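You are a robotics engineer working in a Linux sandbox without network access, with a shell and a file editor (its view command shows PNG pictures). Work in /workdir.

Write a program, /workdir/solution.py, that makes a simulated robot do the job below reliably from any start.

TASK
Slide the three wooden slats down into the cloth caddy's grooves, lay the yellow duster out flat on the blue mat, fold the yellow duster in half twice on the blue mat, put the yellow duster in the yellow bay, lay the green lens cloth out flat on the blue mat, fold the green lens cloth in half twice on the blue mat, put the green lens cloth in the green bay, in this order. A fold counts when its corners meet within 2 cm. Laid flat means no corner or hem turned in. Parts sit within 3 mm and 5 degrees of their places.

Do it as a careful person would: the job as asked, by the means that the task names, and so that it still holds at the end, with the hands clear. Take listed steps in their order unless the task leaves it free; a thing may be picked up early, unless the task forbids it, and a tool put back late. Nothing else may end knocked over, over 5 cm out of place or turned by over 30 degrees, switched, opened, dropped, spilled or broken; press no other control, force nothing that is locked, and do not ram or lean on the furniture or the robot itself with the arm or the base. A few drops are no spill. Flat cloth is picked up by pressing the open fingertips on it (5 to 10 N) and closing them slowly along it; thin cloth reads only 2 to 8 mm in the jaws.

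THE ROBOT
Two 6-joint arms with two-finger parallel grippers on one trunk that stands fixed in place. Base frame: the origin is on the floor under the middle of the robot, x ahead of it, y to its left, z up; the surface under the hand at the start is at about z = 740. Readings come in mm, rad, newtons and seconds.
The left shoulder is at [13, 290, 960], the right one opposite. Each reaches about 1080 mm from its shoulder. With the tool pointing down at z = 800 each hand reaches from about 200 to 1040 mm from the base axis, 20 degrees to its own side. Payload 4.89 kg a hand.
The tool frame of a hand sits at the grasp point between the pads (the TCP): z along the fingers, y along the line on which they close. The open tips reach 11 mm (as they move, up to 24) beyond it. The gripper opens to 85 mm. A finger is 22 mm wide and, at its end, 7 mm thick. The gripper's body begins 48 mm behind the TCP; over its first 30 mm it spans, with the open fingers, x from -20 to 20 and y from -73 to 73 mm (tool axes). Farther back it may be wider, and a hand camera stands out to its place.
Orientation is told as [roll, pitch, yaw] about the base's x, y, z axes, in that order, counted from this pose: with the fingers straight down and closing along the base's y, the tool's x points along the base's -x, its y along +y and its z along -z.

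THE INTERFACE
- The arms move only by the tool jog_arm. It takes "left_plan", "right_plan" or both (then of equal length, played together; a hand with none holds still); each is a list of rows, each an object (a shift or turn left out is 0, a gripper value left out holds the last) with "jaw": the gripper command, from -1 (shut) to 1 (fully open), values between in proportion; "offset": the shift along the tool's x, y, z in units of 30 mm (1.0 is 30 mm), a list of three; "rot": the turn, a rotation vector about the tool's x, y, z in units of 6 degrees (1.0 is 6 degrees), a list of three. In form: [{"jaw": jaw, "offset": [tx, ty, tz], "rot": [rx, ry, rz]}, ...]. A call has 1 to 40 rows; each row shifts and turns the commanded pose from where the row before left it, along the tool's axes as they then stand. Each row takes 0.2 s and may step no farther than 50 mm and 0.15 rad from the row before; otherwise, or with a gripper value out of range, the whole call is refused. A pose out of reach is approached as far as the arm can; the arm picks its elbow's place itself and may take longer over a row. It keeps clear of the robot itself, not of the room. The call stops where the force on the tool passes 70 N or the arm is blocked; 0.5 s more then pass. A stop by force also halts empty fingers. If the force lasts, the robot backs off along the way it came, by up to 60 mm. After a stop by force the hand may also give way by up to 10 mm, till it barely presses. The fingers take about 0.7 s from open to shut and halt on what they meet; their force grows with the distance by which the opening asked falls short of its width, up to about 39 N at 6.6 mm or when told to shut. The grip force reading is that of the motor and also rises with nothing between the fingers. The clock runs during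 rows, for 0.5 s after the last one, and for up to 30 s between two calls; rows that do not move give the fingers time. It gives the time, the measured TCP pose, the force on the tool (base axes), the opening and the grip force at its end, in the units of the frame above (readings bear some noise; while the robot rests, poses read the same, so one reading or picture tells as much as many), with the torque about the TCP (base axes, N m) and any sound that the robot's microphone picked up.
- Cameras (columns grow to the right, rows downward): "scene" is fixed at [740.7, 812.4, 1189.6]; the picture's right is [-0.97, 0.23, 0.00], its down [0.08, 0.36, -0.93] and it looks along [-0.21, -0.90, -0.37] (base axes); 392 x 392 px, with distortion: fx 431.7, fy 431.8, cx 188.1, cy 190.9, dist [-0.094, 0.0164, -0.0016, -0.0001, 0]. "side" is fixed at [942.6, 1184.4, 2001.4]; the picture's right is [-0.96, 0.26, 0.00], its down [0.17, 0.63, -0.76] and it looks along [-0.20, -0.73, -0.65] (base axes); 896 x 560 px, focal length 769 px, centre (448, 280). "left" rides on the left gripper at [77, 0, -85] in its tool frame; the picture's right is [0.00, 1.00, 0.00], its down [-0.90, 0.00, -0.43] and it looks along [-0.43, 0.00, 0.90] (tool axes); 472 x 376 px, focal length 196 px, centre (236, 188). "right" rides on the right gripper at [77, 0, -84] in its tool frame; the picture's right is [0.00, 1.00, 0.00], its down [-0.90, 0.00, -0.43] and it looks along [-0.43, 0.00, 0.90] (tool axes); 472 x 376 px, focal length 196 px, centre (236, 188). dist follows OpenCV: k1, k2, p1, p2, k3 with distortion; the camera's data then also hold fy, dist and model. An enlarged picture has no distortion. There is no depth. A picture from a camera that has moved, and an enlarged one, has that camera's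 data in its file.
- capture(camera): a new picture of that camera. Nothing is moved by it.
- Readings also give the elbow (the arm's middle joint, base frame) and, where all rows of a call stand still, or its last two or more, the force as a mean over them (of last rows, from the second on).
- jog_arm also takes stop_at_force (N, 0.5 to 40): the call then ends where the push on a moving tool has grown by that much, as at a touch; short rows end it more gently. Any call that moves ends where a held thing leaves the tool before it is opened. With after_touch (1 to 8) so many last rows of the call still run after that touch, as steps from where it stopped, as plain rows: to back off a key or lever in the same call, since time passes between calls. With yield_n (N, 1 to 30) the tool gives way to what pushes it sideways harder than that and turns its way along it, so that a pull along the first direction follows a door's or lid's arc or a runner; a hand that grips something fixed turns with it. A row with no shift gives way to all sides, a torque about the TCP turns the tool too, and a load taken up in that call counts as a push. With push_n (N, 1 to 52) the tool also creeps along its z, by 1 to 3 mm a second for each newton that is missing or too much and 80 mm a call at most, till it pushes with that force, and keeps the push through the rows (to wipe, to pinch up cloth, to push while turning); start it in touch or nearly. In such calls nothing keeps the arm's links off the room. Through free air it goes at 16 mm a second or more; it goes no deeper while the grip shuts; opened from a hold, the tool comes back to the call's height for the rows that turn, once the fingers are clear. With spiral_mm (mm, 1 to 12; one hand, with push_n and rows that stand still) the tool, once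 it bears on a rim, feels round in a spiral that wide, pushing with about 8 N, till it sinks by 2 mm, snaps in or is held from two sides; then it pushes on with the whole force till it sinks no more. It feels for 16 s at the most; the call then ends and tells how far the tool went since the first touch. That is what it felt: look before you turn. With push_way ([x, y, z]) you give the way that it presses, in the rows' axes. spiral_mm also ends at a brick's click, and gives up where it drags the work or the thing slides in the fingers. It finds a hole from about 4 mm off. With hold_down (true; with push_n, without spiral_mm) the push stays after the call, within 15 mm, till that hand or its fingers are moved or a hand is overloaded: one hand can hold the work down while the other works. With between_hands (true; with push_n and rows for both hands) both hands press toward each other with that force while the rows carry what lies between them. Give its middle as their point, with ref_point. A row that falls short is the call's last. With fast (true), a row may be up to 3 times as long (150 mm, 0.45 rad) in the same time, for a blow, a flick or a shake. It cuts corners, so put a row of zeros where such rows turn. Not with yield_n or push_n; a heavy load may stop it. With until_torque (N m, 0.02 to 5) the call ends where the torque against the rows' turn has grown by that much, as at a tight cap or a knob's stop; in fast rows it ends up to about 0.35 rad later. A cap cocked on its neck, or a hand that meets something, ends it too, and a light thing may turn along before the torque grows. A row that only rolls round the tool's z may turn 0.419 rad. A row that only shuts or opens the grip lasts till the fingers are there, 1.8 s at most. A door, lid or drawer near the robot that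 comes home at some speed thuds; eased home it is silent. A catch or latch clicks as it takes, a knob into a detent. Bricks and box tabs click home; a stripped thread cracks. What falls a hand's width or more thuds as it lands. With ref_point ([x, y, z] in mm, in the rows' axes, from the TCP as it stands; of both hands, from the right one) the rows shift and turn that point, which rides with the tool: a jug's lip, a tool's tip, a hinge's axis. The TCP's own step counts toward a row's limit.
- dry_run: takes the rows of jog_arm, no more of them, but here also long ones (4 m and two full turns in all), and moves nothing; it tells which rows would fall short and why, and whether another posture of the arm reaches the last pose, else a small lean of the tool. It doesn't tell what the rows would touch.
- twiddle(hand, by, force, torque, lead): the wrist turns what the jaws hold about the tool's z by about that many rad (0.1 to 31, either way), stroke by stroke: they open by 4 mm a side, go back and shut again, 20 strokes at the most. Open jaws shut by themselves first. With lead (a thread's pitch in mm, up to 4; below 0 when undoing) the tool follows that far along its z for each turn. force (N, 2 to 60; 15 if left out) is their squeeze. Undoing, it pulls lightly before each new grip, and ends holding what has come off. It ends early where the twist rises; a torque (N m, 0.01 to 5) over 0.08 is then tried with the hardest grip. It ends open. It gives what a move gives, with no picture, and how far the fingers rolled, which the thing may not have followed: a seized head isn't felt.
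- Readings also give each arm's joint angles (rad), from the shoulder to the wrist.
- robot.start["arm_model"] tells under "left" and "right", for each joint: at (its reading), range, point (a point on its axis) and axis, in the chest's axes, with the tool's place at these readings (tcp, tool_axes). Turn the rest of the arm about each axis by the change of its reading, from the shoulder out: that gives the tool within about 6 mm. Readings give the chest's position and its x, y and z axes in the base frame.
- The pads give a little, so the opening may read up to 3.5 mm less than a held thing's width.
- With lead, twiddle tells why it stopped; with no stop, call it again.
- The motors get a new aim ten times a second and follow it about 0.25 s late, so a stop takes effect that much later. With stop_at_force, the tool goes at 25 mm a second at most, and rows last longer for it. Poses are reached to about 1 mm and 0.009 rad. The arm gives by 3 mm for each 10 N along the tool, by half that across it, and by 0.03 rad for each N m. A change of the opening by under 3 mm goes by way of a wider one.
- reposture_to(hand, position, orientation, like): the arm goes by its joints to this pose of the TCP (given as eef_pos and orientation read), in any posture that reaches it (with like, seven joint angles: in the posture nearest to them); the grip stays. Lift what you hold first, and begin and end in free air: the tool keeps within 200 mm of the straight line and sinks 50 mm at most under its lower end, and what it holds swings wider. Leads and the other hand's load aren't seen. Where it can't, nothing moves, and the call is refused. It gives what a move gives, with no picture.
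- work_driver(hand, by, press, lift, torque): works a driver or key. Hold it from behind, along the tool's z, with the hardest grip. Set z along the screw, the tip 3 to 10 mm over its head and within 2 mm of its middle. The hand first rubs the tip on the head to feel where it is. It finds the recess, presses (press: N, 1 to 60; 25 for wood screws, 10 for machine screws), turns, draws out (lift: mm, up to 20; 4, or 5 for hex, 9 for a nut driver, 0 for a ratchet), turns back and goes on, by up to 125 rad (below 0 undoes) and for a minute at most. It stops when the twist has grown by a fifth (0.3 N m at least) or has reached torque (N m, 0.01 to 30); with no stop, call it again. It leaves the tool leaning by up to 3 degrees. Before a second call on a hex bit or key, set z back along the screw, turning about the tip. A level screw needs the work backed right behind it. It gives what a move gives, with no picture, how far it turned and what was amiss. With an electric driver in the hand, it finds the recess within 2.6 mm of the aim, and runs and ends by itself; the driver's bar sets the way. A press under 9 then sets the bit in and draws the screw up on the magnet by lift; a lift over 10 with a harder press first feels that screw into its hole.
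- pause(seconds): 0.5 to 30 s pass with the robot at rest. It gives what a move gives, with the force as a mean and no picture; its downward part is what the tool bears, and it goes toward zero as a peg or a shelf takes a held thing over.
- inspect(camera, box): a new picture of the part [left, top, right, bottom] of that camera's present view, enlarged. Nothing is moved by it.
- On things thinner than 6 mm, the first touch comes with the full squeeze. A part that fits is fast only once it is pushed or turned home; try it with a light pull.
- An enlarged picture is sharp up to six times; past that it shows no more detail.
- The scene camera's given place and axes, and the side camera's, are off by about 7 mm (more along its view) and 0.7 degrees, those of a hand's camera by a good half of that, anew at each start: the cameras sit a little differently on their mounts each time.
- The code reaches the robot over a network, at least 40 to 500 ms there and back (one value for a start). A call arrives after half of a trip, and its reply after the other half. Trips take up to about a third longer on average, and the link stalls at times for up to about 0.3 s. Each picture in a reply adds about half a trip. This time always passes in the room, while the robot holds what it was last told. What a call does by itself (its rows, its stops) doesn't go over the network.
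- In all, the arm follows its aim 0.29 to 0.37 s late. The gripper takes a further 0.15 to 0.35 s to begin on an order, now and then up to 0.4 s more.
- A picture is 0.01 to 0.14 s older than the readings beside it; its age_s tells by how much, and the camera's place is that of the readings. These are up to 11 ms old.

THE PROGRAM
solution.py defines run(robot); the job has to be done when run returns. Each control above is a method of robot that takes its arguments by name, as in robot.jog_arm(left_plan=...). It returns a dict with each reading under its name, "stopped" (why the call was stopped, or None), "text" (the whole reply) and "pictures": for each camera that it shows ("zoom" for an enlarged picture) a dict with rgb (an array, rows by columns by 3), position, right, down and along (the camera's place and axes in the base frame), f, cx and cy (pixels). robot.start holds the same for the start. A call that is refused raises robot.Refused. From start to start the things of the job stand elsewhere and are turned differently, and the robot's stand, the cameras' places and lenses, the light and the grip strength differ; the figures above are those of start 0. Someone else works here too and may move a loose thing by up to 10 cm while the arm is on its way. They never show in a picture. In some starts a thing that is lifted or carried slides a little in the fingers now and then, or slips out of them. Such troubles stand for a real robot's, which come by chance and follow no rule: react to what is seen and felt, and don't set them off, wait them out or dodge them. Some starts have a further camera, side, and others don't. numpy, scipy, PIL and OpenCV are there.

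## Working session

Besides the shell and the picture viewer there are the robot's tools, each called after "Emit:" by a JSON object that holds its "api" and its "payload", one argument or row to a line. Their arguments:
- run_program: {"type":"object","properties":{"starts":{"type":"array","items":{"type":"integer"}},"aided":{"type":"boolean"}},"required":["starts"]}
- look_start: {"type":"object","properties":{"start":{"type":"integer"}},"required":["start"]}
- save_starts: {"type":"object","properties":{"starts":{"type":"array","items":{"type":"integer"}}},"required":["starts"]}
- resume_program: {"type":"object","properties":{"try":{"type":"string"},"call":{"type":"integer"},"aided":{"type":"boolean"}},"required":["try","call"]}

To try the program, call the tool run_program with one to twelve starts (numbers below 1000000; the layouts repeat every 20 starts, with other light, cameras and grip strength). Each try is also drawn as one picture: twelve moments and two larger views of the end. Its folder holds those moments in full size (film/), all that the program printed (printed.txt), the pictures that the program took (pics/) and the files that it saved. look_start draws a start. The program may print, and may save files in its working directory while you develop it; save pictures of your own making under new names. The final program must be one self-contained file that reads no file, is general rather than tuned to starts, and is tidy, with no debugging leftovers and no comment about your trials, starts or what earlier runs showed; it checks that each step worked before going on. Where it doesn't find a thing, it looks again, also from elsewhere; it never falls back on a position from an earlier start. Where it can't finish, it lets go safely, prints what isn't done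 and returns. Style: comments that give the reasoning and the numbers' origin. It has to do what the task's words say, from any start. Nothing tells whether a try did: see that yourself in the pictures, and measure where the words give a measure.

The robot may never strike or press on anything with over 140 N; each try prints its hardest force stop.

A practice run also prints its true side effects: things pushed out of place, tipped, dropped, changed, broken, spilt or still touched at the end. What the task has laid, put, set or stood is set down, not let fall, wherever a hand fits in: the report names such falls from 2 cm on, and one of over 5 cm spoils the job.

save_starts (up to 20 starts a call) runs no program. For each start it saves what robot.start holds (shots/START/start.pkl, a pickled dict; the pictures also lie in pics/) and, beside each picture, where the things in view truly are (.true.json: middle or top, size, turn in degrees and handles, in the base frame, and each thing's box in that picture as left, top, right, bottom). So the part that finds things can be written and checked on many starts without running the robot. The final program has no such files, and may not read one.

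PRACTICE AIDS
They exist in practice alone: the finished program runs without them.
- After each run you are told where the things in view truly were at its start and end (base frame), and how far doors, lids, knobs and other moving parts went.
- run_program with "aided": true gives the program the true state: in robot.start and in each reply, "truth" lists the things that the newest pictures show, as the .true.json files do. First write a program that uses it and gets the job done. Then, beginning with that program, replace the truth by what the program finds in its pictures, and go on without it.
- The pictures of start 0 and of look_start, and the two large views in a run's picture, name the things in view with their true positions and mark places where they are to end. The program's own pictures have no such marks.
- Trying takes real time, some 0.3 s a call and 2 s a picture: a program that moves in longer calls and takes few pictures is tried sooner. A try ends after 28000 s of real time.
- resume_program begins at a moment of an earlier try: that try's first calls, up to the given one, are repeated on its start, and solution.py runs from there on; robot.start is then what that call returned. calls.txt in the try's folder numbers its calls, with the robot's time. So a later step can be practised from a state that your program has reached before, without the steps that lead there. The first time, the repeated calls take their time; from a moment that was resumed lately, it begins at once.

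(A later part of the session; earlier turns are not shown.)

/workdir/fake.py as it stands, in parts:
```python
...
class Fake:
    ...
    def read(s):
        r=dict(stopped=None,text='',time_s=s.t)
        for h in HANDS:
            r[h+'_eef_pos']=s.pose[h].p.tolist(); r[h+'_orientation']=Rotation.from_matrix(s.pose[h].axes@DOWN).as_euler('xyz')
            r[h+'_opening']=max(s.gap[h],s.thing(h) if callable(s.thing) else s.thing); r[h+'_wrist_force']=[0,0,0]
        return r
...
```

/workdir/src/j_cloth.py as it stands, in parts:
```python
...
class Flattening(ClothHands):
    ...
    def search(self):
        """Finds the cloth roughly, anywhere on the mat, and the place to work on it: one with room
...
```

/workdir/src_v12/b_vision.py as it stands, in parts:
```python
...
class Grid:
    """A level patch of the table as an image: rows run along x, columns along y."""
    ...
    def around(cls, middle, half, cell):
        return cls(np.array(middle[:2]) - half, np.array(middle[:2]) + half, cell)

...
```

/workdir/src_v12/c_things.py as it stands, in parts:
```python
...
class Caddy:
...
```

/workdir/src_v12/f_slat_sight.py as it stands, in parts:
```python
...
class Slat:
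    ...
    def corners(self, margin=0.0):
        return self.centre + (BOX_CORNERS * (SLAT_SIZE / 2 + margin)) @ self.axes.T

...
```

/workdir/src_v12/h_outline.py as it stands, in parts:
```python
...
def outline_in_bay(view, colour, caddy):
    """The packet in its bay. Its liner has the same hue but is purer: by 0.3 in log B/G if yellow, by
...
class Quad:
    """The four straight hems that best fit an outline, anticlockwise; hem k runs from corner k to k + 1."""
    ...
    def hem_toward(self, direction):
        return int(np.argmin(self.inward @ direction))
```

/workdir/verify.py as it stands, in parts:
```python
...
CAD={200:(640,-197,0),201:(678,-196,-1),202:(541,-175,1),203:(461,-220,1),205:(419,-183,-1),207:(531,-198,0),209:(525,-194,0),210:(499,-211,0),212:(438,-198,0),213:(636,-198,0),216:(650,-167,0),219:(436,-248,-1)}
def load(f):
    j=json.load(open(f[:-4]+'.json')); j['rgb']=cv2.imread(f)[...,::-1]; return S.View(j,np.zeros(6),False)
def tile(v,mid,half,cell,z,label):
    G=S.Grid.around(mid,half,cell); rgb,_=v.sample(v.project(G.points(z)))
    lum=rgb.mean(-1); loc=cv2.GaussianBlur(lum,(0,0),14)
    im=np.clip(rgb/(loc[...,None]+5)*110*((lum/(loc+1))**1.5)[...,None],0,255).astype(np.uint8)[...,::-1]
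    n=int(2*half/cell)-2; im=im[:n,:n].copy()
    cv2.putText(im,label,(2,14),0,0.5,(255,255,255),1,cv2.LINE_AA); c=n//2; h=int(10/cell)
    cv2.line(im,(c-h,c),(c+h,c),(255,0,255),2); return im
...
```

View /workdir/v/bay0.png

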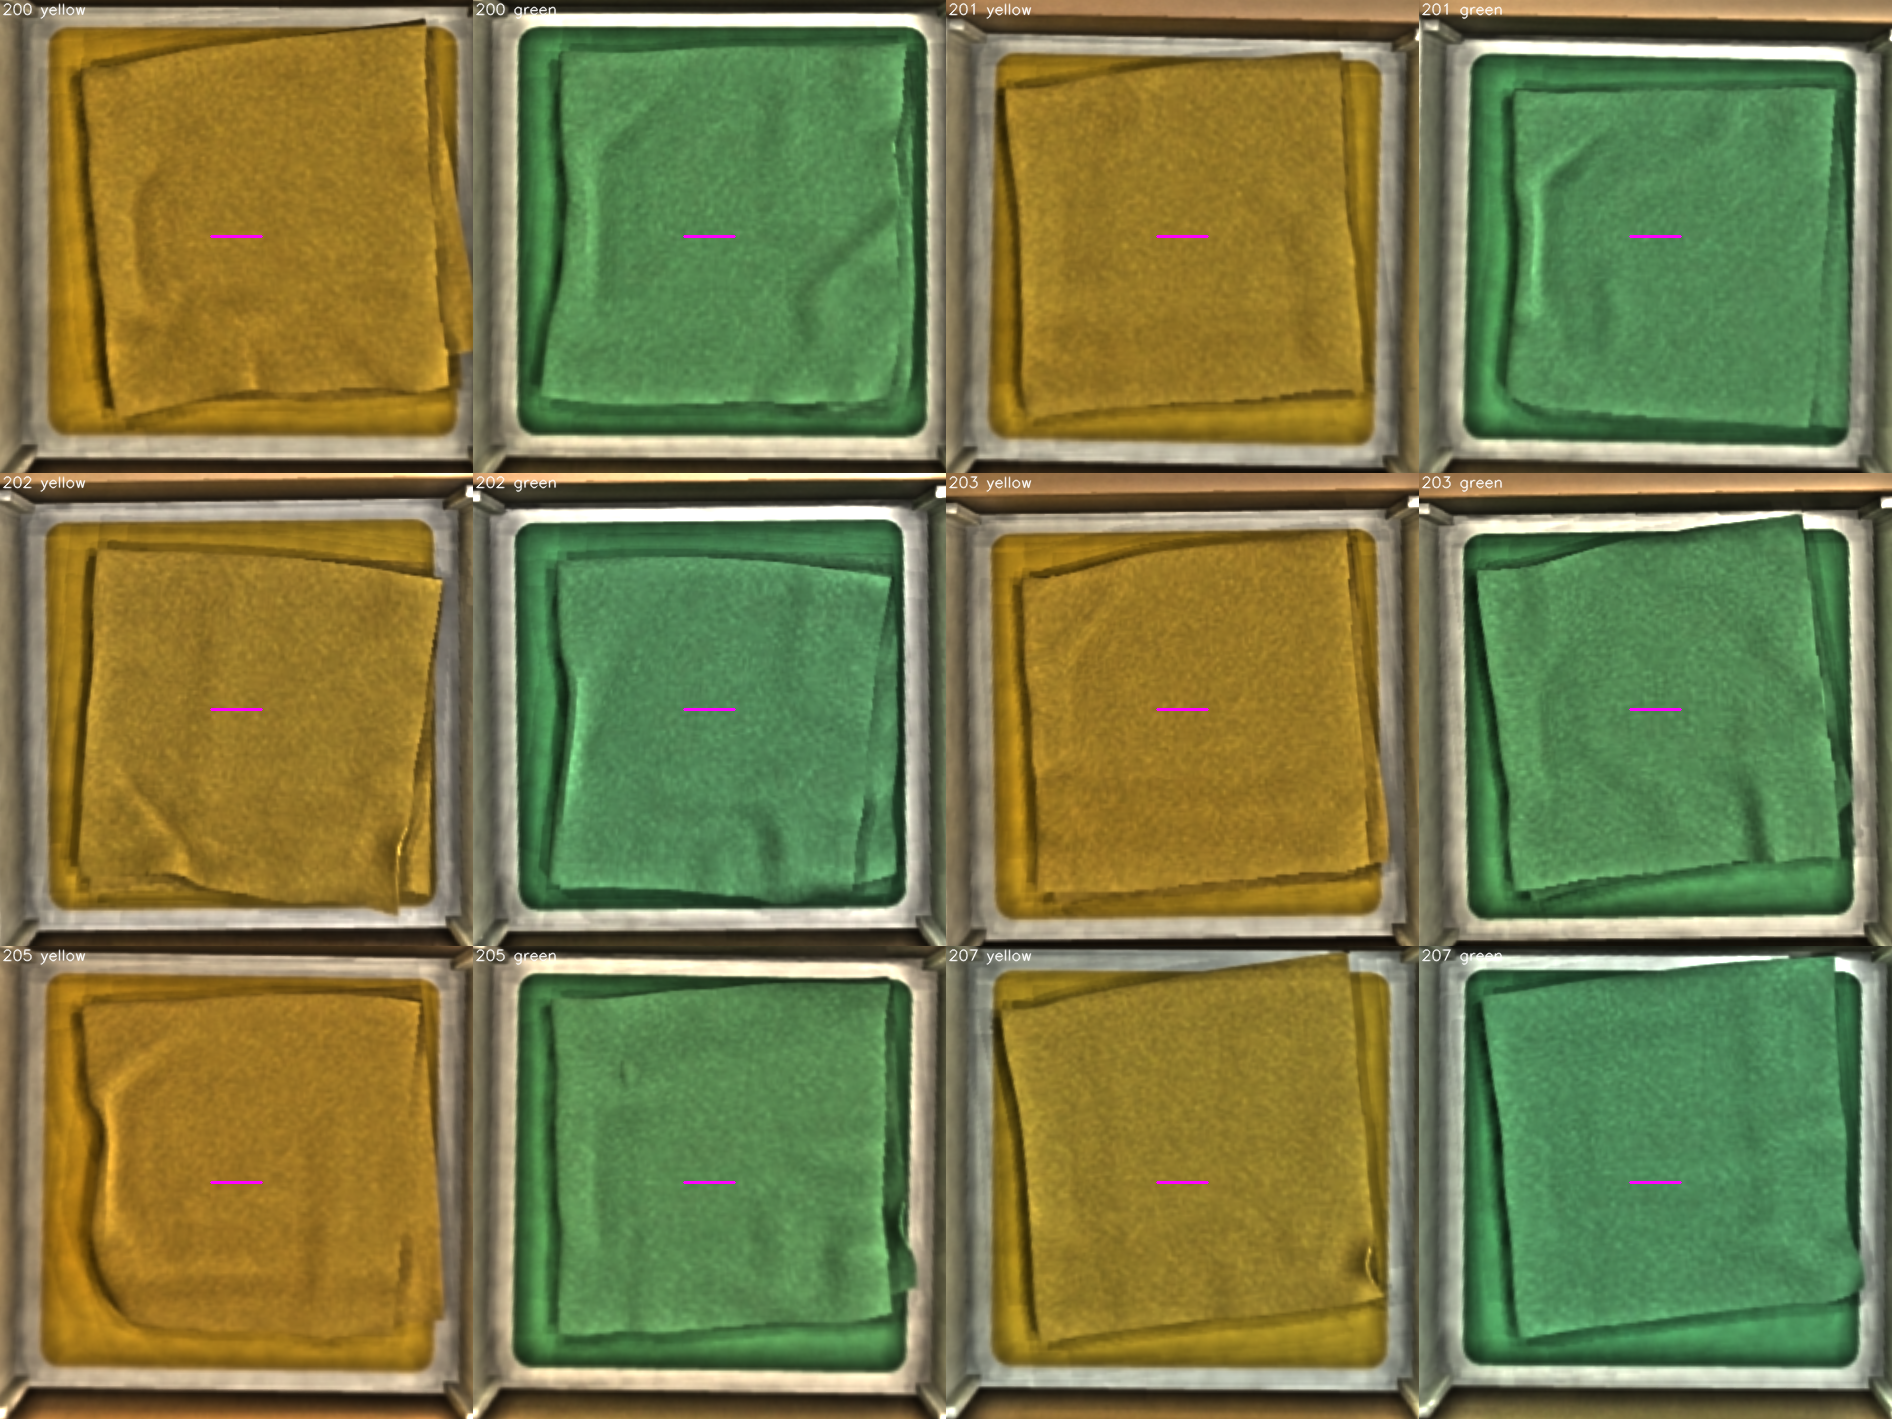

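View /workdir/v/bay1.png

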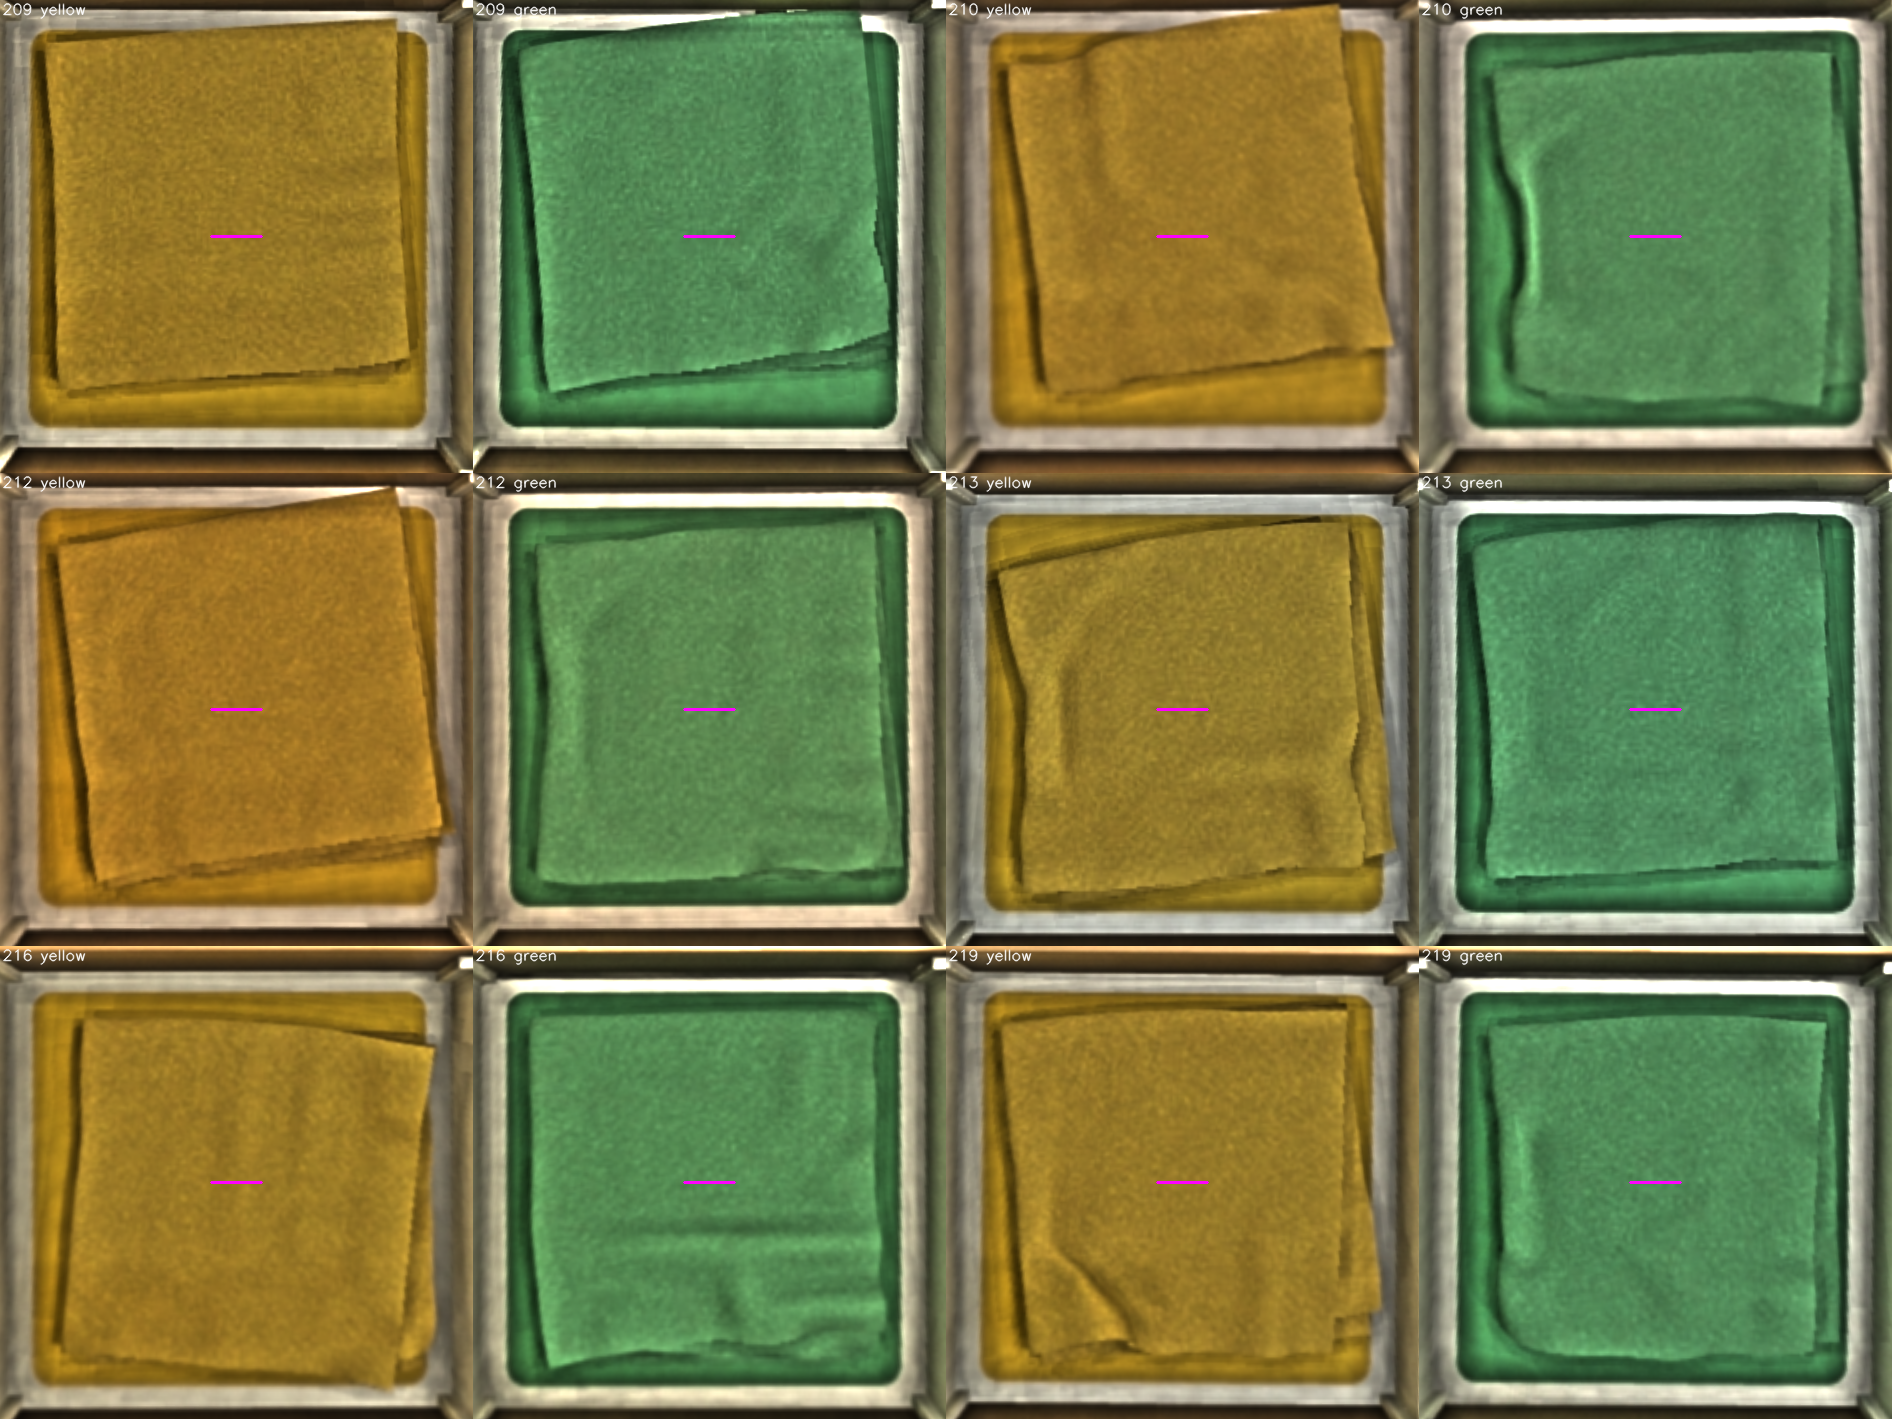

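View /workdir/v/f20.png

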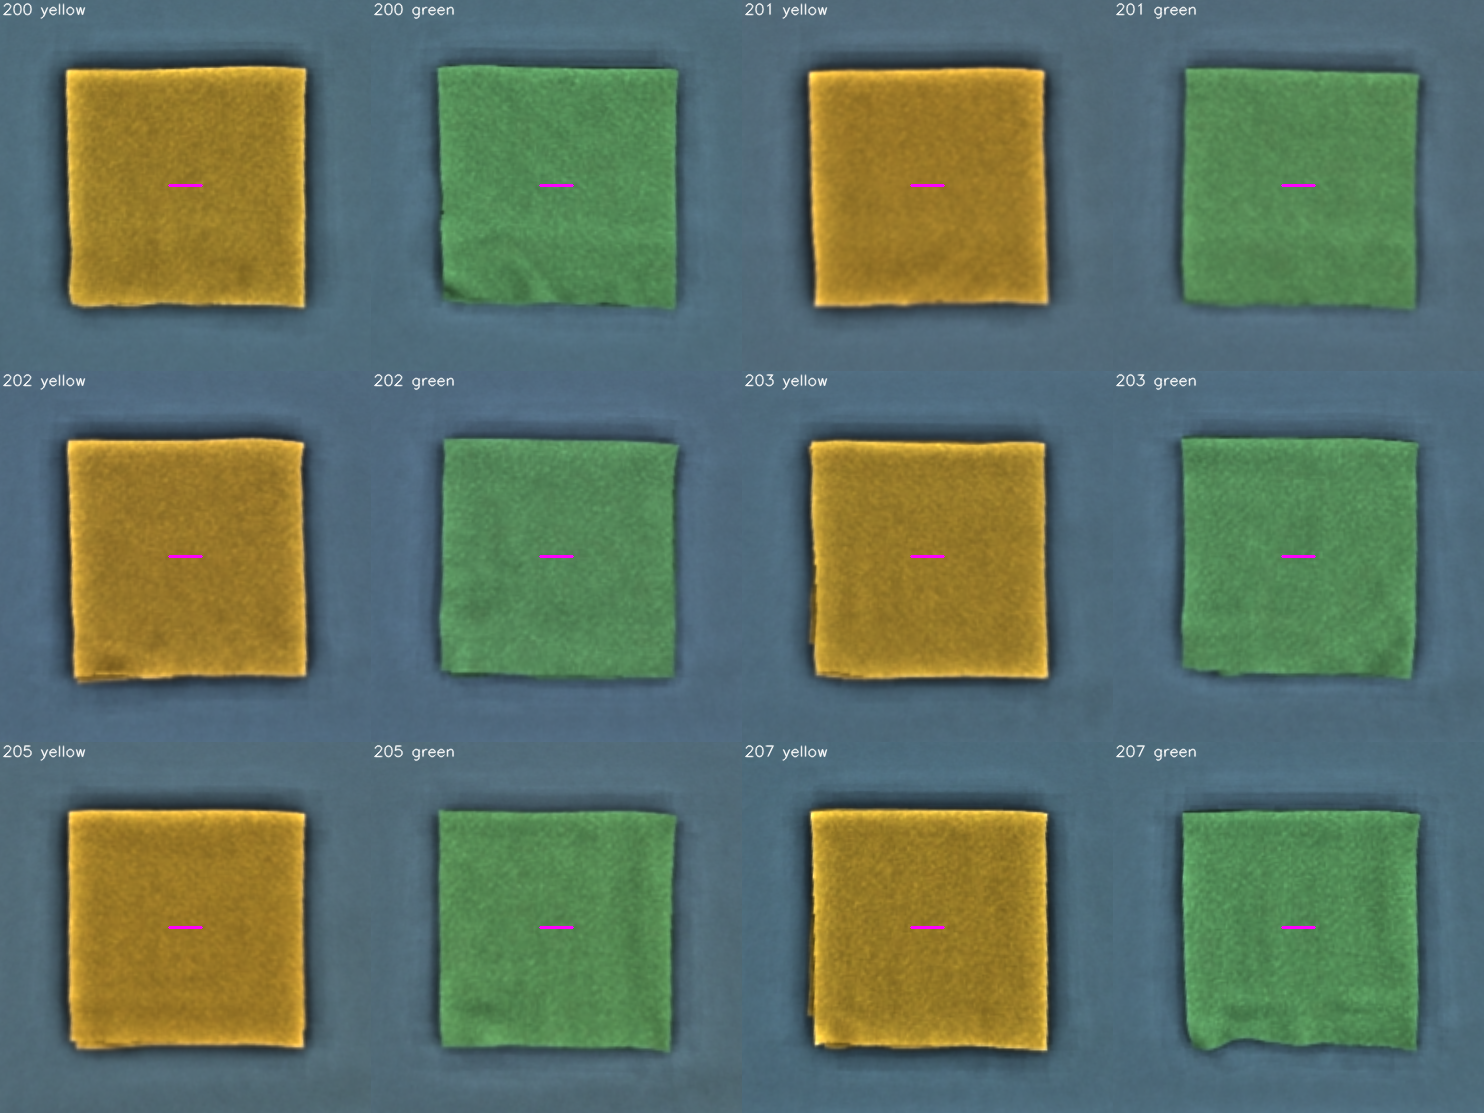

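View /workdir/v/f21.png

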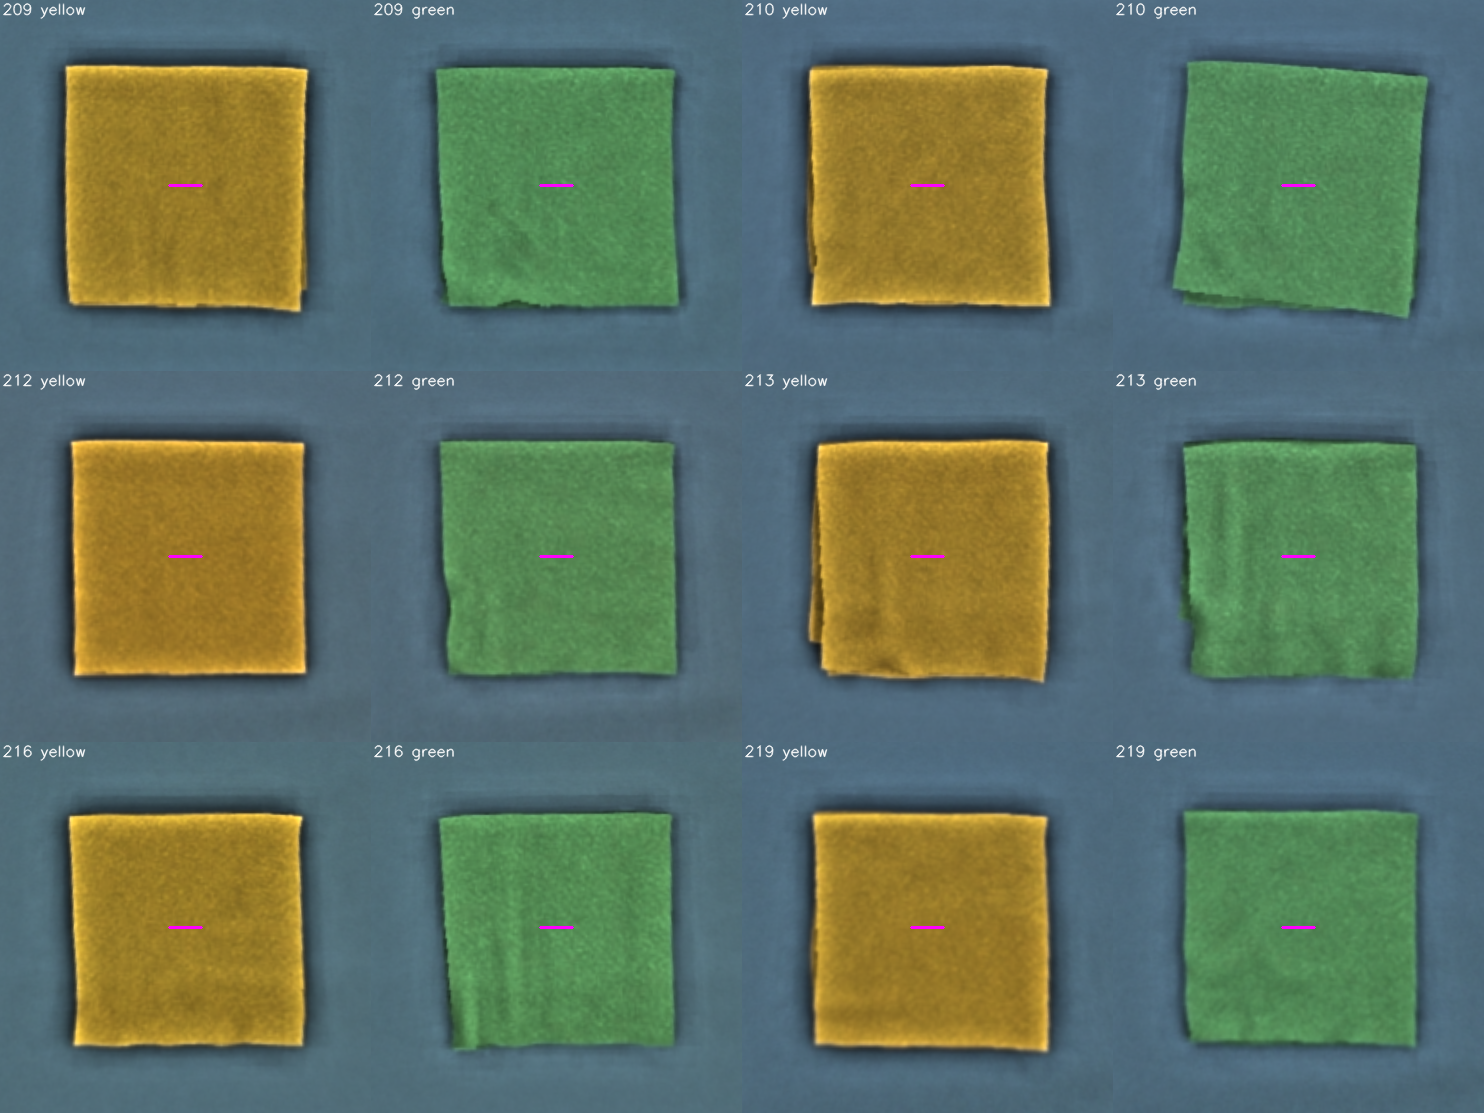

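```bash
cd /workdir; cat src/h_outline.py; cat src/i_hold.py
```

```text
# ---------------------------------------------------------------- a cloth's outline

CLOTH_Z = TABLE_Z + 1.5             # the top of one layer
PACKET_Z = FLOOR_Z + 10             # the edges of four loose layers in a bay
STEP = 2.0                          # an outline has a point every 2 mm


def shading(view, grid, z, inside):
    """Folds show as shading: the slope of log brightness within a mask, in % per mm."""
    rgb, _ = view.sample(view.project(grid.points(z)))
    weight = inside.astype(np.float32)
    light = np.log(rgb[..., :2].sum(axis=-1) + 5) * weight
    light = cv2.GaussianBlur(light, (0, 0), 1.6) / (cv2.GaussianBlur(weight, (0, 0), 1.6) + 1e-4)
    return 100 * np.hypot(*np.gradient(light, grid.cell))


class Corner:
    """A square, sharp corner of an outline: its tip, and the ways in which its two edges leave it."""

    def __init__(self, index, tip, edges, doubt):
        self.index, self.tip, self.edges, self.doubt = index, tip, edges, doubt


class Outline:
    """A cloth as seen from above: a map of it with 1 mm cells, and its rim, anticlockwise."""

    def __init__(self, view, grid, mask, unseen, z=CLOTH_Z):
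        self.grid = grid
        self.view = view  #dev
        self.area = float(mask.sum()) * grid.cell ** 2
        self.middle = grid.xy(np.argwhere(mask).mean(axis=0))
        self.whole = not (grown(mask, 3) & unseen).any()
        self.depth = ndimage.distance_transform_edt(mask) * grid.cell
        contour = max(cv2.findContours(mask.astype(np.uint8), cv2.RETR_EXTERNAL, cv2.CHAIN_APPROX_NONE)[0], key=len)
        rim = ndimage.gaussian_filter1d(grid.xy(contour[:, 0, ::-1]), 1.5, axis=0, mode="wrap")
        if np.sum(rim[:, 0] * np.roll(rim[:, 1], -1) - rim[:, 1] * np.roll(rim[:, 0], -1)) < 0:
            rim = rim[::-1]
        rim = np.r_[rim, rim[:1]]
        length = np.r_[0, np.cumsum(np.linalg.norm(np.diff(rim, axis=0), axis=1))]
        marks = np.arange(0, length[-1], STEP)
        self.rim = np.stack([np.interp(marks, length, rim[:, k]) for k in (0, 1)], axis=1)
        self.shading = shading(view, grid, z, self.depth > 3.5) * (self.depth > 5)
        self.corners = self.find_corners()

    def point(self, index):
        return self.rim[np.asarray(index) % len(self.rim)]

    def line(self, index, sense, first, last):
        """The straight line through the rim from `first` to `last` mm on: point, way, worst misfit."""
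        points = self.point(index + sense * np.arange(int(first / STEP), int(last / STEP) + 1))
        middle = points.mean(axis=0)
        along = np.linalg.svd(points - middle, full_matrices=False)[2][0]
        along = along * np.sign(along @ (points[-1] - points[0]))
        return middle, along, float(np.abs((points - middle) @ left_of(along)).max())

    def bend(self, reach):
        """How far the rim turns to the left at each point, between the chords `reach` mm to either side."""
        n = int(reach / STEP)
        ahead, behind = np.roll(self.rim, -n, axis=0) - self.rim, self.rim - np.roll(self.rim, n, axis=0)
        return wrap(np.arctan2(ahead[:, 1], ahead[:, 0]) - np.arctan2(behind[:, 1], behind[:, 0]))

    def unevenness(self, xy, radius):
        i, j = np.rint(self.grid.index(xy)).astype(int)
        n = int(radius / self.grid.cell)
        patch = np.s_[max(i - n, 0):i + n + 1, max(j - n, 0):j + n + 1]
        values = self.shading[patch][self.depth[patch] > 5]
        return float(np.percentile(values, 92)) if values.size > 30 else 9.0

    def find_corners(self):
        """A fold that runs out at the hem makes a corner too, but that is blunt, shaded and
        seldom square: each of these adds to the doubt."""
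        bend = self.bend(12)
        peaks = (bend > 0.8) & (bend == ndimage.maximum_filter1d(bend, 11, mode="wrap"))
        corners = []
        for i in np.flatnonzero(peaks):
            (p, a, off_a), (q, b, off_b) = (self.line(i, sense, 6, 28) for sense in (1, -1))
            angle = math.degrees(math.acos(np.clip(a @ b, -1, 1)))
            if abs(angle - 90) > 25:
                continue
            tip = p + a * np.linalg.solve(np.c_[a, -b], q - p)[0]
            parts = ((angle - 90) / 12, max(norm(tip - self.rim[i]) - 1.5, 0) / 2.5, max(off_a, off_b) / 2.0,
                     self.unevenness(tip + 16 * (a + b), 14) / 2.5)
            corners.append(Corner(int(i), tip, {1: a, -1: b}, norm(parts)))
        return corners

    def smooth_run(self, corner, sense, most):
        """How far the rim goes on from a corner without a kink."""
        bend = np.abs(self.bend(10))
        steps = np.arange(int(14 / STEP), int(most / STEP))
        kinks = np.flatnonzero(bend[(corner.index + sense * steps) % len(bend)] > 0.4)
        return STEP * steps[kinks[0]] + 6 if len(kinks) else most


def find_outline(view, colour, near, mat, caddy):
    """The largest patch of that colour round `near` that lies on the mat and outside the caddy."""
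    grid = Grid.around(near, 290, 1.0)
    points = grid.points(CLOTH_Z)
    label = view.classes_at(points)
    allowed = (mat.room(points) > -60) & (caddy.distance(points) > 0)
    # Seen aslant, the liners show beyond the caddy's walls.
    allowed &= caddy.distance(view.on_level(view.project(points), FLOOR_Z)) > 0
    parts = grid.blobs(opened(closed((label == colour) & allowed, 3), 3), 3000)
    if not parts:
        return None
    border = np.ones(grid.shape, bool)
    border[1:-1, 1:-1] = False
    return Outline(view, grid, ndimage.binary_fill_holes(parts[0]), (label == UNSEEN) | border)


def outline_in_bay(view, colour, caddy):
    """The packet in its bay. Its liner has the same hue but is purer: by 0.3 in log B/G if yellow, by
    0.11 in log R/G if green. The limit lies halfway, counted from the tint in the bay's middle."""
    grid = Grid.around(caddy.bay(colour), 130, 1.0)
    points = grid.points(PACKET_Z)
    rgb, seen = view.sample(view.project(points))
    rgb = cv2.GaussianBlur(rgb, (0, 0), 1.5)
    tint, purer = (chroma(rgb)[1], 0.3) if colour == YELLOW else (chroma(rgb)[0], 0.11)
    tint = tint - np.median(tint[np.linalg.norm(points[..., :2] - caddy.bay(colour), axis=-1) < 40])
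    parts = grid.blobs(opened(seen & (colour_classes(rgb) == colour) & (tint > -0.55 * purer), 7), 3000)
    return Outline(view, grid, ndimage.binary_fill_holes(parts[0]), ~seen, PACKET_Z) if parts else None


class Quad:
    """The four straight hems that best fit an outline, anticlockwise; hem k runs from corner k to k + 1."""

    def __init__(self, outline):
        rim = outline.rim
        corners = cv2.boxPoints(cv2.minAreaRect(rim.astype(np.float32))).astype(float)
        if left_of(corners[1] - corners[0]) @ (corners[2] - corners[1]) < 0:
            corners = corners[::-1]
        slopes, shifts = (m.reshape(-1, 1) for m in np.meshgrid(np.linspace(-0.2, 0.2, 41), np.arange(-8.0, 36.0)))
        for _ in range(2):
            lines = []
            for a, b in zip(corners, np.roll(corners, -1, axis=0)):
                along, length = unit(b - a), norm(b - a)
                s, d = (rim - a) @ along, (rim - a) @ left_of(along)
                near = (s > 0) & (s < length) & (d < 0.3 * length)
                off = d[near] - shifts - slopes * (s[near] - length / 2)
                # Cloth can be missing inside a hem's line but can't lie outside it.
                best = np.argmax(np.sum(np.exp(-(off / 2.5) ** 2) - 0.5 * (off < -5), axis=1))
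                lines.append(((a + b) / 2 + shifts[best] * left_of(along), unit(along + slopes[best] * left_of(along))))
            corners = np.array([p + a * np.linalg.lstsq(np.c_[a, -b], q - p, rcond=None)[0][0]
                                for (p, a), (q, b) in zip(lines[-1:] + lines[:-1], lines)])
        self.corners, self.middle = corners, corners.mean(axis=0)
        steps = np.roll(corners, -1, axis=0) - corners
        self.sides = np.linalg.norm(steps, axis=1)
        self.area = self.sides[0::2].mean() * self.sides[1::2].mean()
        self.along = steps / self.sides[:, None]
        self.inward = np.array([left_of(along) for along in self.along])
        self.skew = float(np.degrees(np.arcsin(np.abs(np.sum(self.along * np.roll(self.along, 1, axis=0), axis=1)).max())))
        # How far the rim stays away from each corner and from each hem, and how far it sticks out.
        self.corner_gaps = np.array([np.linalg.norm(rim - c, axis=1).min() for c in corners])
        self.hem_gaps = np.array([max(np.linalg.norm(rim - (c + s * step), axis=1).min() for s in np.linspace(0.06, 0.94, 30))
                                  for c, step in zip(corners, steps)])
        self.excess = float(np.max([(c - rim) @ inward for c, inward in zip(corners, self.inward)]))

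    def ends(self, k):
        """Hem k's two corners, each with the way along the hem from it."""
        return (self.corners[k], self.along[k]), (self.corners[(k + 1) % 4], -self.along[k])

    def hem_middle(self, k):
        return (self.corners[k % 4] + self.corners[(k + 1) % 4]) / 2

    def hem_toward(self, direction):
        return int(np.argmin(self.inward @ direction))


# ---------------------------------------------------------------- holding cloth

PINCH_GAP = 32.0                    # gathers a ridge 16 mm high
HEM_STRIP = 6.0                     # the cloth under the outer fingertip, which is 7 mm thick
PINCH_N, FIRM_N = 7.0, 10.0         # the task names 5 to 10 N; several layers get the most
SMOOTH_N = 4.0                      # enough for a fingertip to take the cloth along
HOVER = 35.0
APPROACH_Z = 880.0                  # the fingertips then pass over a heap of cloth and over the caddy
# Empty jaws read 0.3 mm at most, a pinched layer 1.5 to 2.8 mm, and more layers up to 6.2 mm unless pleated.
HELD, ONE_LAYER, TWO_LAYERS, PLEATED = 0.6, 1.25, 2.85, 6.8
LEANS = (0.0, 0.17, -0.17, 0.3, -0.3, 0.42, -0.42)
LOOSE_LEAN = 0.3                    # on loose hems the fingertips press with a corner, at the very edge


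class Nip:
    """A place to pinch. The inner finger stays at `xy` and the outer one comes toward it along
    `closing`, so that the rest of the cloth isn't pulled. `inward` is square to the edge being held.
    The hand comes down from `swoop` aside. A nip is `loose` where two hems lie free on each other.
    The shut jaws have to read within `thickness`."""

    def __init__(self, xy, closing, inward=None, gap=PINCH_GAP, force=PINCH_N):
        self.xy, self.closing = np.array(xy, float), unit(closing)
        self.inward = self.closing if inward is None else unit(inward)
        self.gap, self.force = gap, force
        self.swoop, self.loose, self.thickness = np.zeros(2), False, (ONE_LAYER, FULL_OPEN)

    def fingertips(self):
        return self.xy + 3.5 * self.closing, self.xy - (self.gap + 3.5) * self.closing


class Hold:
    """One hand or two on an edge of cloth. The edge is square to `angle`, with the left hand at its
    left end and `middle` between the fingertips. Each hand has a twist from closing along `angle`
    and a lean that keeps both fingertips level; `pitch` leans both wrists along `angle`."""

    def __init__(self, middle, angle, span, twist, lean, pitch=0.0):
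        self.middle, self.angle, self.span = np.array(middle, float), angle, span
        self.twist, self.lean, self.pitch = twist, lean, pitch

    def but(self, **changes):
        return Hold(**{**vars(self), **changes})

    def at_height(self, height):
        return self.but(middle=at(self.middle, TABLE_Z + height))

    def toward(self, goal, s):
        def mix(a, b):
            return {h: mix(a[h], b[h]) for h in a} if isinstance(a, dict) else a + s * (b - a)
        return Hold(**{name: mix(value, vars(goal)[name]) for name, value in vars(self).items()})

    def pose(self, hand):
        """With no twist the camera is on the outside; a lean is toward the camera."""
        outward = self.angle + SIDE[hand] * math.pi / 2
        camera = outward + self.twist[hand]
        axes = tool_axes(camera + math.pi, self.lean[hand] * way(camera))
        return on_tips(self.middle + at(way(outward) * self.span / 2, 0),
                       turn(at(left_of(way(self.angle)), 0) * self.pitch) @ axes)

    def poses(self):
        return {hand: self.pose(hand) for hand in self.twist}

    def open_poses(self, nips):
        return {hand: self.pose(hand).moved(at(-nip.closing * nip.gap / 2, 0)) for hand, nip in nips.items()}


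def between(holds, parts):
    return [a.toward(b, (k + 1) / parts) for a, b in zip(holds, holds[1:]) for k in range(parts)]


class ClothHands:
    """Pinches, carries and lets go of cloth."""

    def __init__(self, site):
        self.site, self.arms = site, site.arms
        self.hold = self.nips = self.outer = self.open_poses = None

    def clear_of_caddy(self, pose, gap):
        """What of the fingers is lower than the caddy's top has to be outside it or inside a bay."""
        caddy = self.site.caddy
        local = np.array([(i * wide, j * (gap / 2 + thick), SHUT_TIP - height)
                          for i in (1, -1) for j in (1, -1) for height, wide, thick in FINGER_SHAPE])
        points = pose.p + local @ pose.axes.T
        outside = (caddy.distance(points) > 6) | (points[:, 2] > FLOOR_Z + SLAT_HIGH + 4)
        bay = min((caddy.bay(YELLOW), caddy.bay(GREEN)), key=lambda middle: norm(middle - pose.p[:2]))
        along, across = np.abs((points[:, :2] - bay) @ np.array([caddy.along, caddy.across]).T).T
        inside = (along < BAY / 2 - 3) & ((across < BAY / 2 - 2) | (points[:, 2] > RIM_Z + 3))
        return bool(outside.all() or np.all(outside | inside) and caddy.distance(pose.p) < 0)

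    def possible(self, holds, gap=PINCH_GAP):
        rolls = {}
        for hold in holds:
            poses = hold.poses()
            for hand, pose in poses.items():
                roll = Posture(hand, pose).roll
                if (not self.arms.can(hand, pose) or abs(roll - rolls.get(hand, roll)) > math.pi
                        or not self.clear_of_caddy(pose, gap)):
                    return False
                rolls[hand] = roll
            if len(poses) == 2 and Posture("left", poses["left"]).gap_to(Posture("right", poses["right"])) < 12:
                return False
        return len(rolls) == 2 or self.arms.best_rest(other(hand), [hold.pose(hand) for hold in holds])[1] > 15

    def holds_for(self, nips):
        """The ways to take these nips that the arms allow, the plainest first: each hand's nip, and the hold."""
        two, options = len(nips) == 2, []
        for hands in ([HANDS, HANDS[::-1]] if two else [("left",), ("right",)]):
            by_hand = dict(zip(hands, nips))
            line = by_hand["left"].xy - by_hand["right"].xy if two else left_of(nips[0].inward)
            angle = wrap(heading(line) - math.pi / 2)
            if two and abs(angle) > 1.7:    # the arms would cross
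                continue
            middle = at(np.mean([nip.xy for nip in nips], axis=0), TABLE_Z)
            for flips in itertools.product((0.0, math.pi), repeat=len(nips)):
                twist = {h: wrap(heading(by_hand[h].closing) - angle, math.pi) + flip for h, flip in zip(hands, flips)}
                allowed = [[LOOSE_LEAN * math.cos(flip)] if nip.loose else LEANS[:5 if two else 7]
                           for nip, flip in zip(nips, flips)]
                for leans in itertools.product(*allowed):
                    hold = Hold(middle, angle, norm(line) * two, twist, dict(zip(hands, leans)))
                    cost = 3 * np.square(leans).sum() + 0.05 * sum(flips)
                    cost += 0.2 * abs(angle) if two else norm(middle - ARM_FOOT[hands[0]]) / 1500
                    options.append((cost, by_hand, hold))
        options.sort(key=lambda option: option[0])
        return ((by_hand, hold) for _, by_hand, hold in options
                if all(self.arms.can(h, pose, pose.at_height(APPROACH_Z)) for h, pose in hold.open_poses(by_hand).items())
                and self.possible([hold, hold.at_height(80)], 2 * nips[0].gap))

    def go(self, holds, speed, **options):
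        """Carries the hold through these. Returns why it stopped, or None."""
        path = between([self.hold] + list(holds), 3)
        self.hold = path[-1]
        return self.arms.move({h: [step.pose(h) for step in path] for h in self.hold.twist}, speed=speed, **options)

    def holding(self):
        return all(self.arms.opening(hand) > HELD for hand in self.nips)

    def missed(self):
        """The nips at which the jaws don't hold what they should."""
        return [nip for h, nip in self.nips.items() if not nip.thickness[0] < self.arms.opening(h) < nip.thickness[1]]

    def hover(self, nips, hold, path=()):
        self.nips, self.hold = nips, hold
        self.open_poses = hold.open_poses(nips)
        self.outer = {h: -np.sign(pose.axes[:2, 1] @ nips[h].closing) for h, pose in self.open_poses.items()}
        self.arms.travel({h: pose.moved(at(nips[h].swoop, HOVER)) for h, pose in self.open_poses.items()}, APPROACH_Z,
                         gaps={h: nips[h].gap for h in nips}, aside=True,
                         later=[step.pose(h) for step in path for h in nips])

    def press(self, force):
        arms = self.arms
        arms.move({h: pose.raised(4) for h, pose in self.open_poses.items()}, speed=60)
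        # A lighter push creeps down more slowly.
        arms.play({h: [arms.aim[h]] * (3 if force >= PINCH_N else 5) for h in self.nips}, push_n=force)

    def work_jaws(self, gaps, force):
        """Takes the jaws through these gaps, pressing down, while the inner fingers stay where they are.
        A ridge that gives way between them is told as a slip, which is no reason to stop."""
        arms = self.arms
        while all(gaps.values()):
            sideways = {h: self.outer[h] * unit(at(arms.aim[h].axes[:, 1], 0)) for h in gaps}
            poses = {h: [arms.aim[h].moved(sideways[h] * (gap - arms.gap[h]) / 2) for gap in gaps[h]] for h in gaps}
            if SLIPPED not in (arms.play(poses, gaps, push_n=force) or ""):
                return
            gaps = {h: rest[arms.row + 1:] for h, rest in gaps.items()}

    def pinch(self):
        """Presses the open fingertips on the cloth, shuts them slowly and lifts a little. Tells whether all hold.
        Fingertips drag only the upper of two loose layers. That hand lags by two rows, so that the ridge which
        its partner raises, where the layers are joined, has brought the lower one up by then."""
        force = max(nip.force for nip in self.nips.values())
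        self.press(force)
        # The gripper takes a step of under 3 mm by way of a wider opening, so no step is smaller.
        steps = int(min(nip.gap for nip in self.nips.values()) / 3.2)
        lag = {h: 2 * nip.loose for h, nip in self.nips.items()}
        rows = np.arange(1, steps + max(lag.values()) + 4)
        self.work_jaws({h: list(np.interp(rows - lag[h], (0, steps), (nip.gap, 0))) for h, nip in self.nips.items()}, force)
        before = [self.arms.opening(h) for h in self.nips]  #dev
        # A grip that reads too thick may still settle as it is lifted.
        if all(self.arms.opening(h) > nip.thickness[0] for h, nip in self.nips.items()):
            self.go([self.hold.but(middle=self.hold.middle + 20 * UP)], speed=60)
        note("pinched", list(self.nips), before, [self.arms.opening(h) for h in self.nips])  #dev
        [shot(self.arms, h, "up", (96, 140, 376, 260)) for h, nip in self.nips.items() if nip.loose]  #dev
        return not self.missed()

    def smooth_out(self, spread=0.0):
        """The pinch backward: the outer fingers draw the ridges flat, going farther where a lift has drawn
        more cloth in. With `spread` the hands then move apart by so much, since a taut hem can't stay turned in."""
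        arms = self.arms
        lifted = self.hold.middle[2] > TABLE_Z + 10
        if lifted:
            self.go([self.hold.at_height(5)], speed=60)
        arms.play({h: [arms.aim[h]] * 3 for h in self.nips}, push_n=SMOOTH_N)
        rows = np.arange(1, 11)
        self.work_jaws({h: list(np.interp(rows, (0, 8), (0, nip.gap + (12 if lifted else 2))))
                        for h, nip in self.nips.items()}, SMOOTH_N)
        if spread:
            self.draw_apart(spread)
        self.withdraw()

    def draw_apart(self, distance, tow=(0.0, 0.0)):
        arms, shift = self.arms, left_of(way(self.hold.angle)) * distance / 2
        arms.move({h: arms.aim[h].moved(at(SIDE[h] * shift + tow, 0)) for h in HANDS}, speed=20, still=1, push_n=SMOOTH_N)

    def let_go(self):
        self.arms.jaws(dict.fromkeys(self.nips, PINCH_GAP))
        self.withdraw()

    def withdraw(self):
        """Straight up. Cloth can cling to shut fingertips, so these part on the way."""
        arms = self.arms
        arms.move({h: [arms.aim[h].raised(15), arms.aim[h].raised(70)] for h in self.nips}, speed=100,
                  gaps={h: max(arms.gap[h], 14.0) for h in self.nips})

    def stretch(self, most):
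        """Draws the hands apart till the cloth is taut, and eases it by its stretch (about 1 N a mm)."""
        arms = self.arms
        self.go([self.hold.but(span=most)], speed=9, stop_at_force=3)
        left, right = (arms.aim[h].backed(-SHUT_TIP).p for h in HANDS)
        pull = (arms.force("right") - arms.force("left")) @ unit(left - right) / 2
        self.hold = self.hold.but(span=norm(left - right))
        note("stretched", round(self.hold.span), round(pull, 1))  #dev
        self.go([self.hold.but(span=self.hold.span - max(pull, 0.0) - 4)], speed=60)
```

```bash
cd /workdir; cat > verify2.py <<'E'
import re
src=open('verify.py').read().split("T={k")[0]; exec(src)
np.set_printoptions(precision=1,suppress=True,linewidth=200)
EYE=dict(zip([(n,c) for n in CAD for c in 'yg'],[18,10,8,15,15,19,7,21,18,14,5,8,6,12,3,21,5,7,15,5,22,8,26,10]))
ims=[];R=[]
for n,c in CAD.items():
    d=f'runs/042_start{n}'
    ts=[float(l.split()[1]) for l in open(d+'/calls.txt') if ' inspect' in l]
    zs=sorted(glob.glob(d+'/pics/*_zoom.png'),key=lambda f:int(re.search(r'/(\d+)_zoom',f).group(1)))
    L=[(float(l.split()[0]),l) for l in open(d+'/printed.txt') if ' s: ' in l]
    cad=S.Caddy(c[:2],np.radians(c[2]))
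    for name,col in (('yellow',S.YELLOW),('green',S.GREEN)):
        t=[t for t,l in L if 'done with the '+name in l][0]
        v=load(zs[max(k for k,x in enumerate(ts) if x<=t+1.2)])
        o=S.outline_in_bay(v,col,cad); q=S.Quad(o); k=q.hem_toward(np.array([0,-1.]))
        r=lambda a:np.roll(a,-k,axis=0)
        R.append((EYE[n,name[0]],n,name[0],r(q.sides),r(q.corner_gaps),r(q.hem_gaps),round(q.skew,1),round(q.excess,1),round(o.area/136.5**2,2)))
        cor=q.corners[np.argmax(q.corners.sum(1))]
        G=S.Grid.around(cor-10,30,0.2); im=tile(v,cor-10,30,0.2,749,f'{n} {name}')
        ims.append(im)
for r in sorted(R,key=lambda r:r[0]): print(*r)
cv2.imwrite('v/m.png',np.vstack([np.hstack(ims[i:i+6]) for i in range(0,24,6)]))
E
python3 verify2.py
```

```text
3 210 y [129.9 134.3 137.8 131.7] [2.  1.8 2.7 3.7] [1.2 2.  2.4 3.6] 3.4 3.6 0.97
5 207 y [131.4 133.7 139.5 135.3] [1.3 0.6 1.3 2.2] [3.7 1.3 3.7 4.3] 3.4 5.6 1.0
5 212 y [133.2 140.  144.3 135.7] [2.6 2.3 8.4 4.2] [1.3 2.4 3.2 3.3] 4.0 3.4 1.04
5 213 g [134.7 135.7 138.8 135.7] [3.5 1.1 2.2 3.8] [4.3 1.2 4.9 3.1] 1.1 5.0 1.02
6 209 y [135.8 136.  137.2 136. ] [2.9 1.4 5.2 1.8] [1.2 1.4 1.7 2.5] 0.6 2.5 1.01
7 203 y [125.8 136.9 142.7 129.6] [1.5 4.  5.1 7.3] [1.7 1.2 3.1 5. ] 8.0 3.1 0.97
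7 212 g [133.9 143.2 140.6 130.9] [0.8 2.  4.4 1.3] [2.5 2.4 3.  1.8] 4.6 3.0 1.03
8 201 y [128.1 131.6 135.9 129.1] [1.5 0.3 1.1 3.1] [2.5 1.6 3.5 4.2] 3.4 4.4 0.95
8 207 g [134.6 134.8 136.  136.2] [2.  1.1 1.2 1.8] [1.3 1.9 2.4 3.4] 1.7 3.5 1.0
8 216 g [134.3 134.1 138.3 135.3] [2.4 2.5 5.7 1.8] [1.9 2.5 2.7 1.1] 2.3 3.0 1.01
10 200 g [135.7 144.8 148.2 136.5] [0.8 0.7 8.7 3.9] [4.6 2.7 3.  1.1] 5.1 2.0 1.07
10 219 g [131.3 135.  135.5 130.9] [2.8 7.5 6.6 3.4] [2.4 4.8 4.1 1.8] 4.0 4.1 0.96
12 209 g [135.1 138.3 142.  134.1] [3.6 0.4 3.8 4. ] [1.3 1.9 2.8 1.5] 2.9 3.0 1.02
14 205 g [133.  137.3 135.7 131.9] [1.7 1.1 4.3 3.5] [1.4 1.1 6.8 3.2] 2.3 3.5 0.98
15 201 g [127.1 131.7 136.3 131.7] [0.9 5.6 1.8 6.8] [2.5 2.6 5.1 1.9] 2.3 2.5 0.93
15 202 y [132.9 138.2 135.7 132.8] [2.  4.1 4.2 3.4] [1.4 3.  2.2 1.2] 2.9 2.9 0.99
15 213 y [135.  142.9 140.3 137.8] [1.7 6.5 3.9 7. ] [4.6 3.9 4.3 4.2] 5.7 4.6 1.05
18 200 y [132.8 147.9 147.5 136.1] [ 2.4  0.9 13.3  2.7] [1.2 5.2 9.1 4.4] 7.4 4.6 1.08
18 205 y [124.7 129.8 141.7 135.8] [1.8 8.3 8.8 4.9] [5.4 7.3 4.  2.1] 7.4 2.4 0.95
19 202 g [127.9 137.4 141.5 133. ] [1.4 0.5 9.6 3.1] [4.8 3.2 5.9 1.2] 5.1 2.6 0.97
21 203 g [127.5 133.2 134.  128. ] [1.6 1.3 3.3 3.1] [2.1 2.6 3.6 4.4] 2.9 4.5 0.94
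21 210 g [128.4 137.6 147.4 134.3] [0.9 5.1 9.  4.6] [7.4 7.  4.4 3. ] 6.3 4.3 1.0
22 216 y [133.4 144.7 139.6 133.5] [3.5 2.6 7.5 2.1] [1.5 3.2 3.5 2.2] 6.9 3.2 1.03
26 219 y [131.3 139.1 141.1 134.3] [ 2.8  1.8 10.5  2.1] [1.3 6.2 6.  2.9] 6.9 3.3 1.01
```

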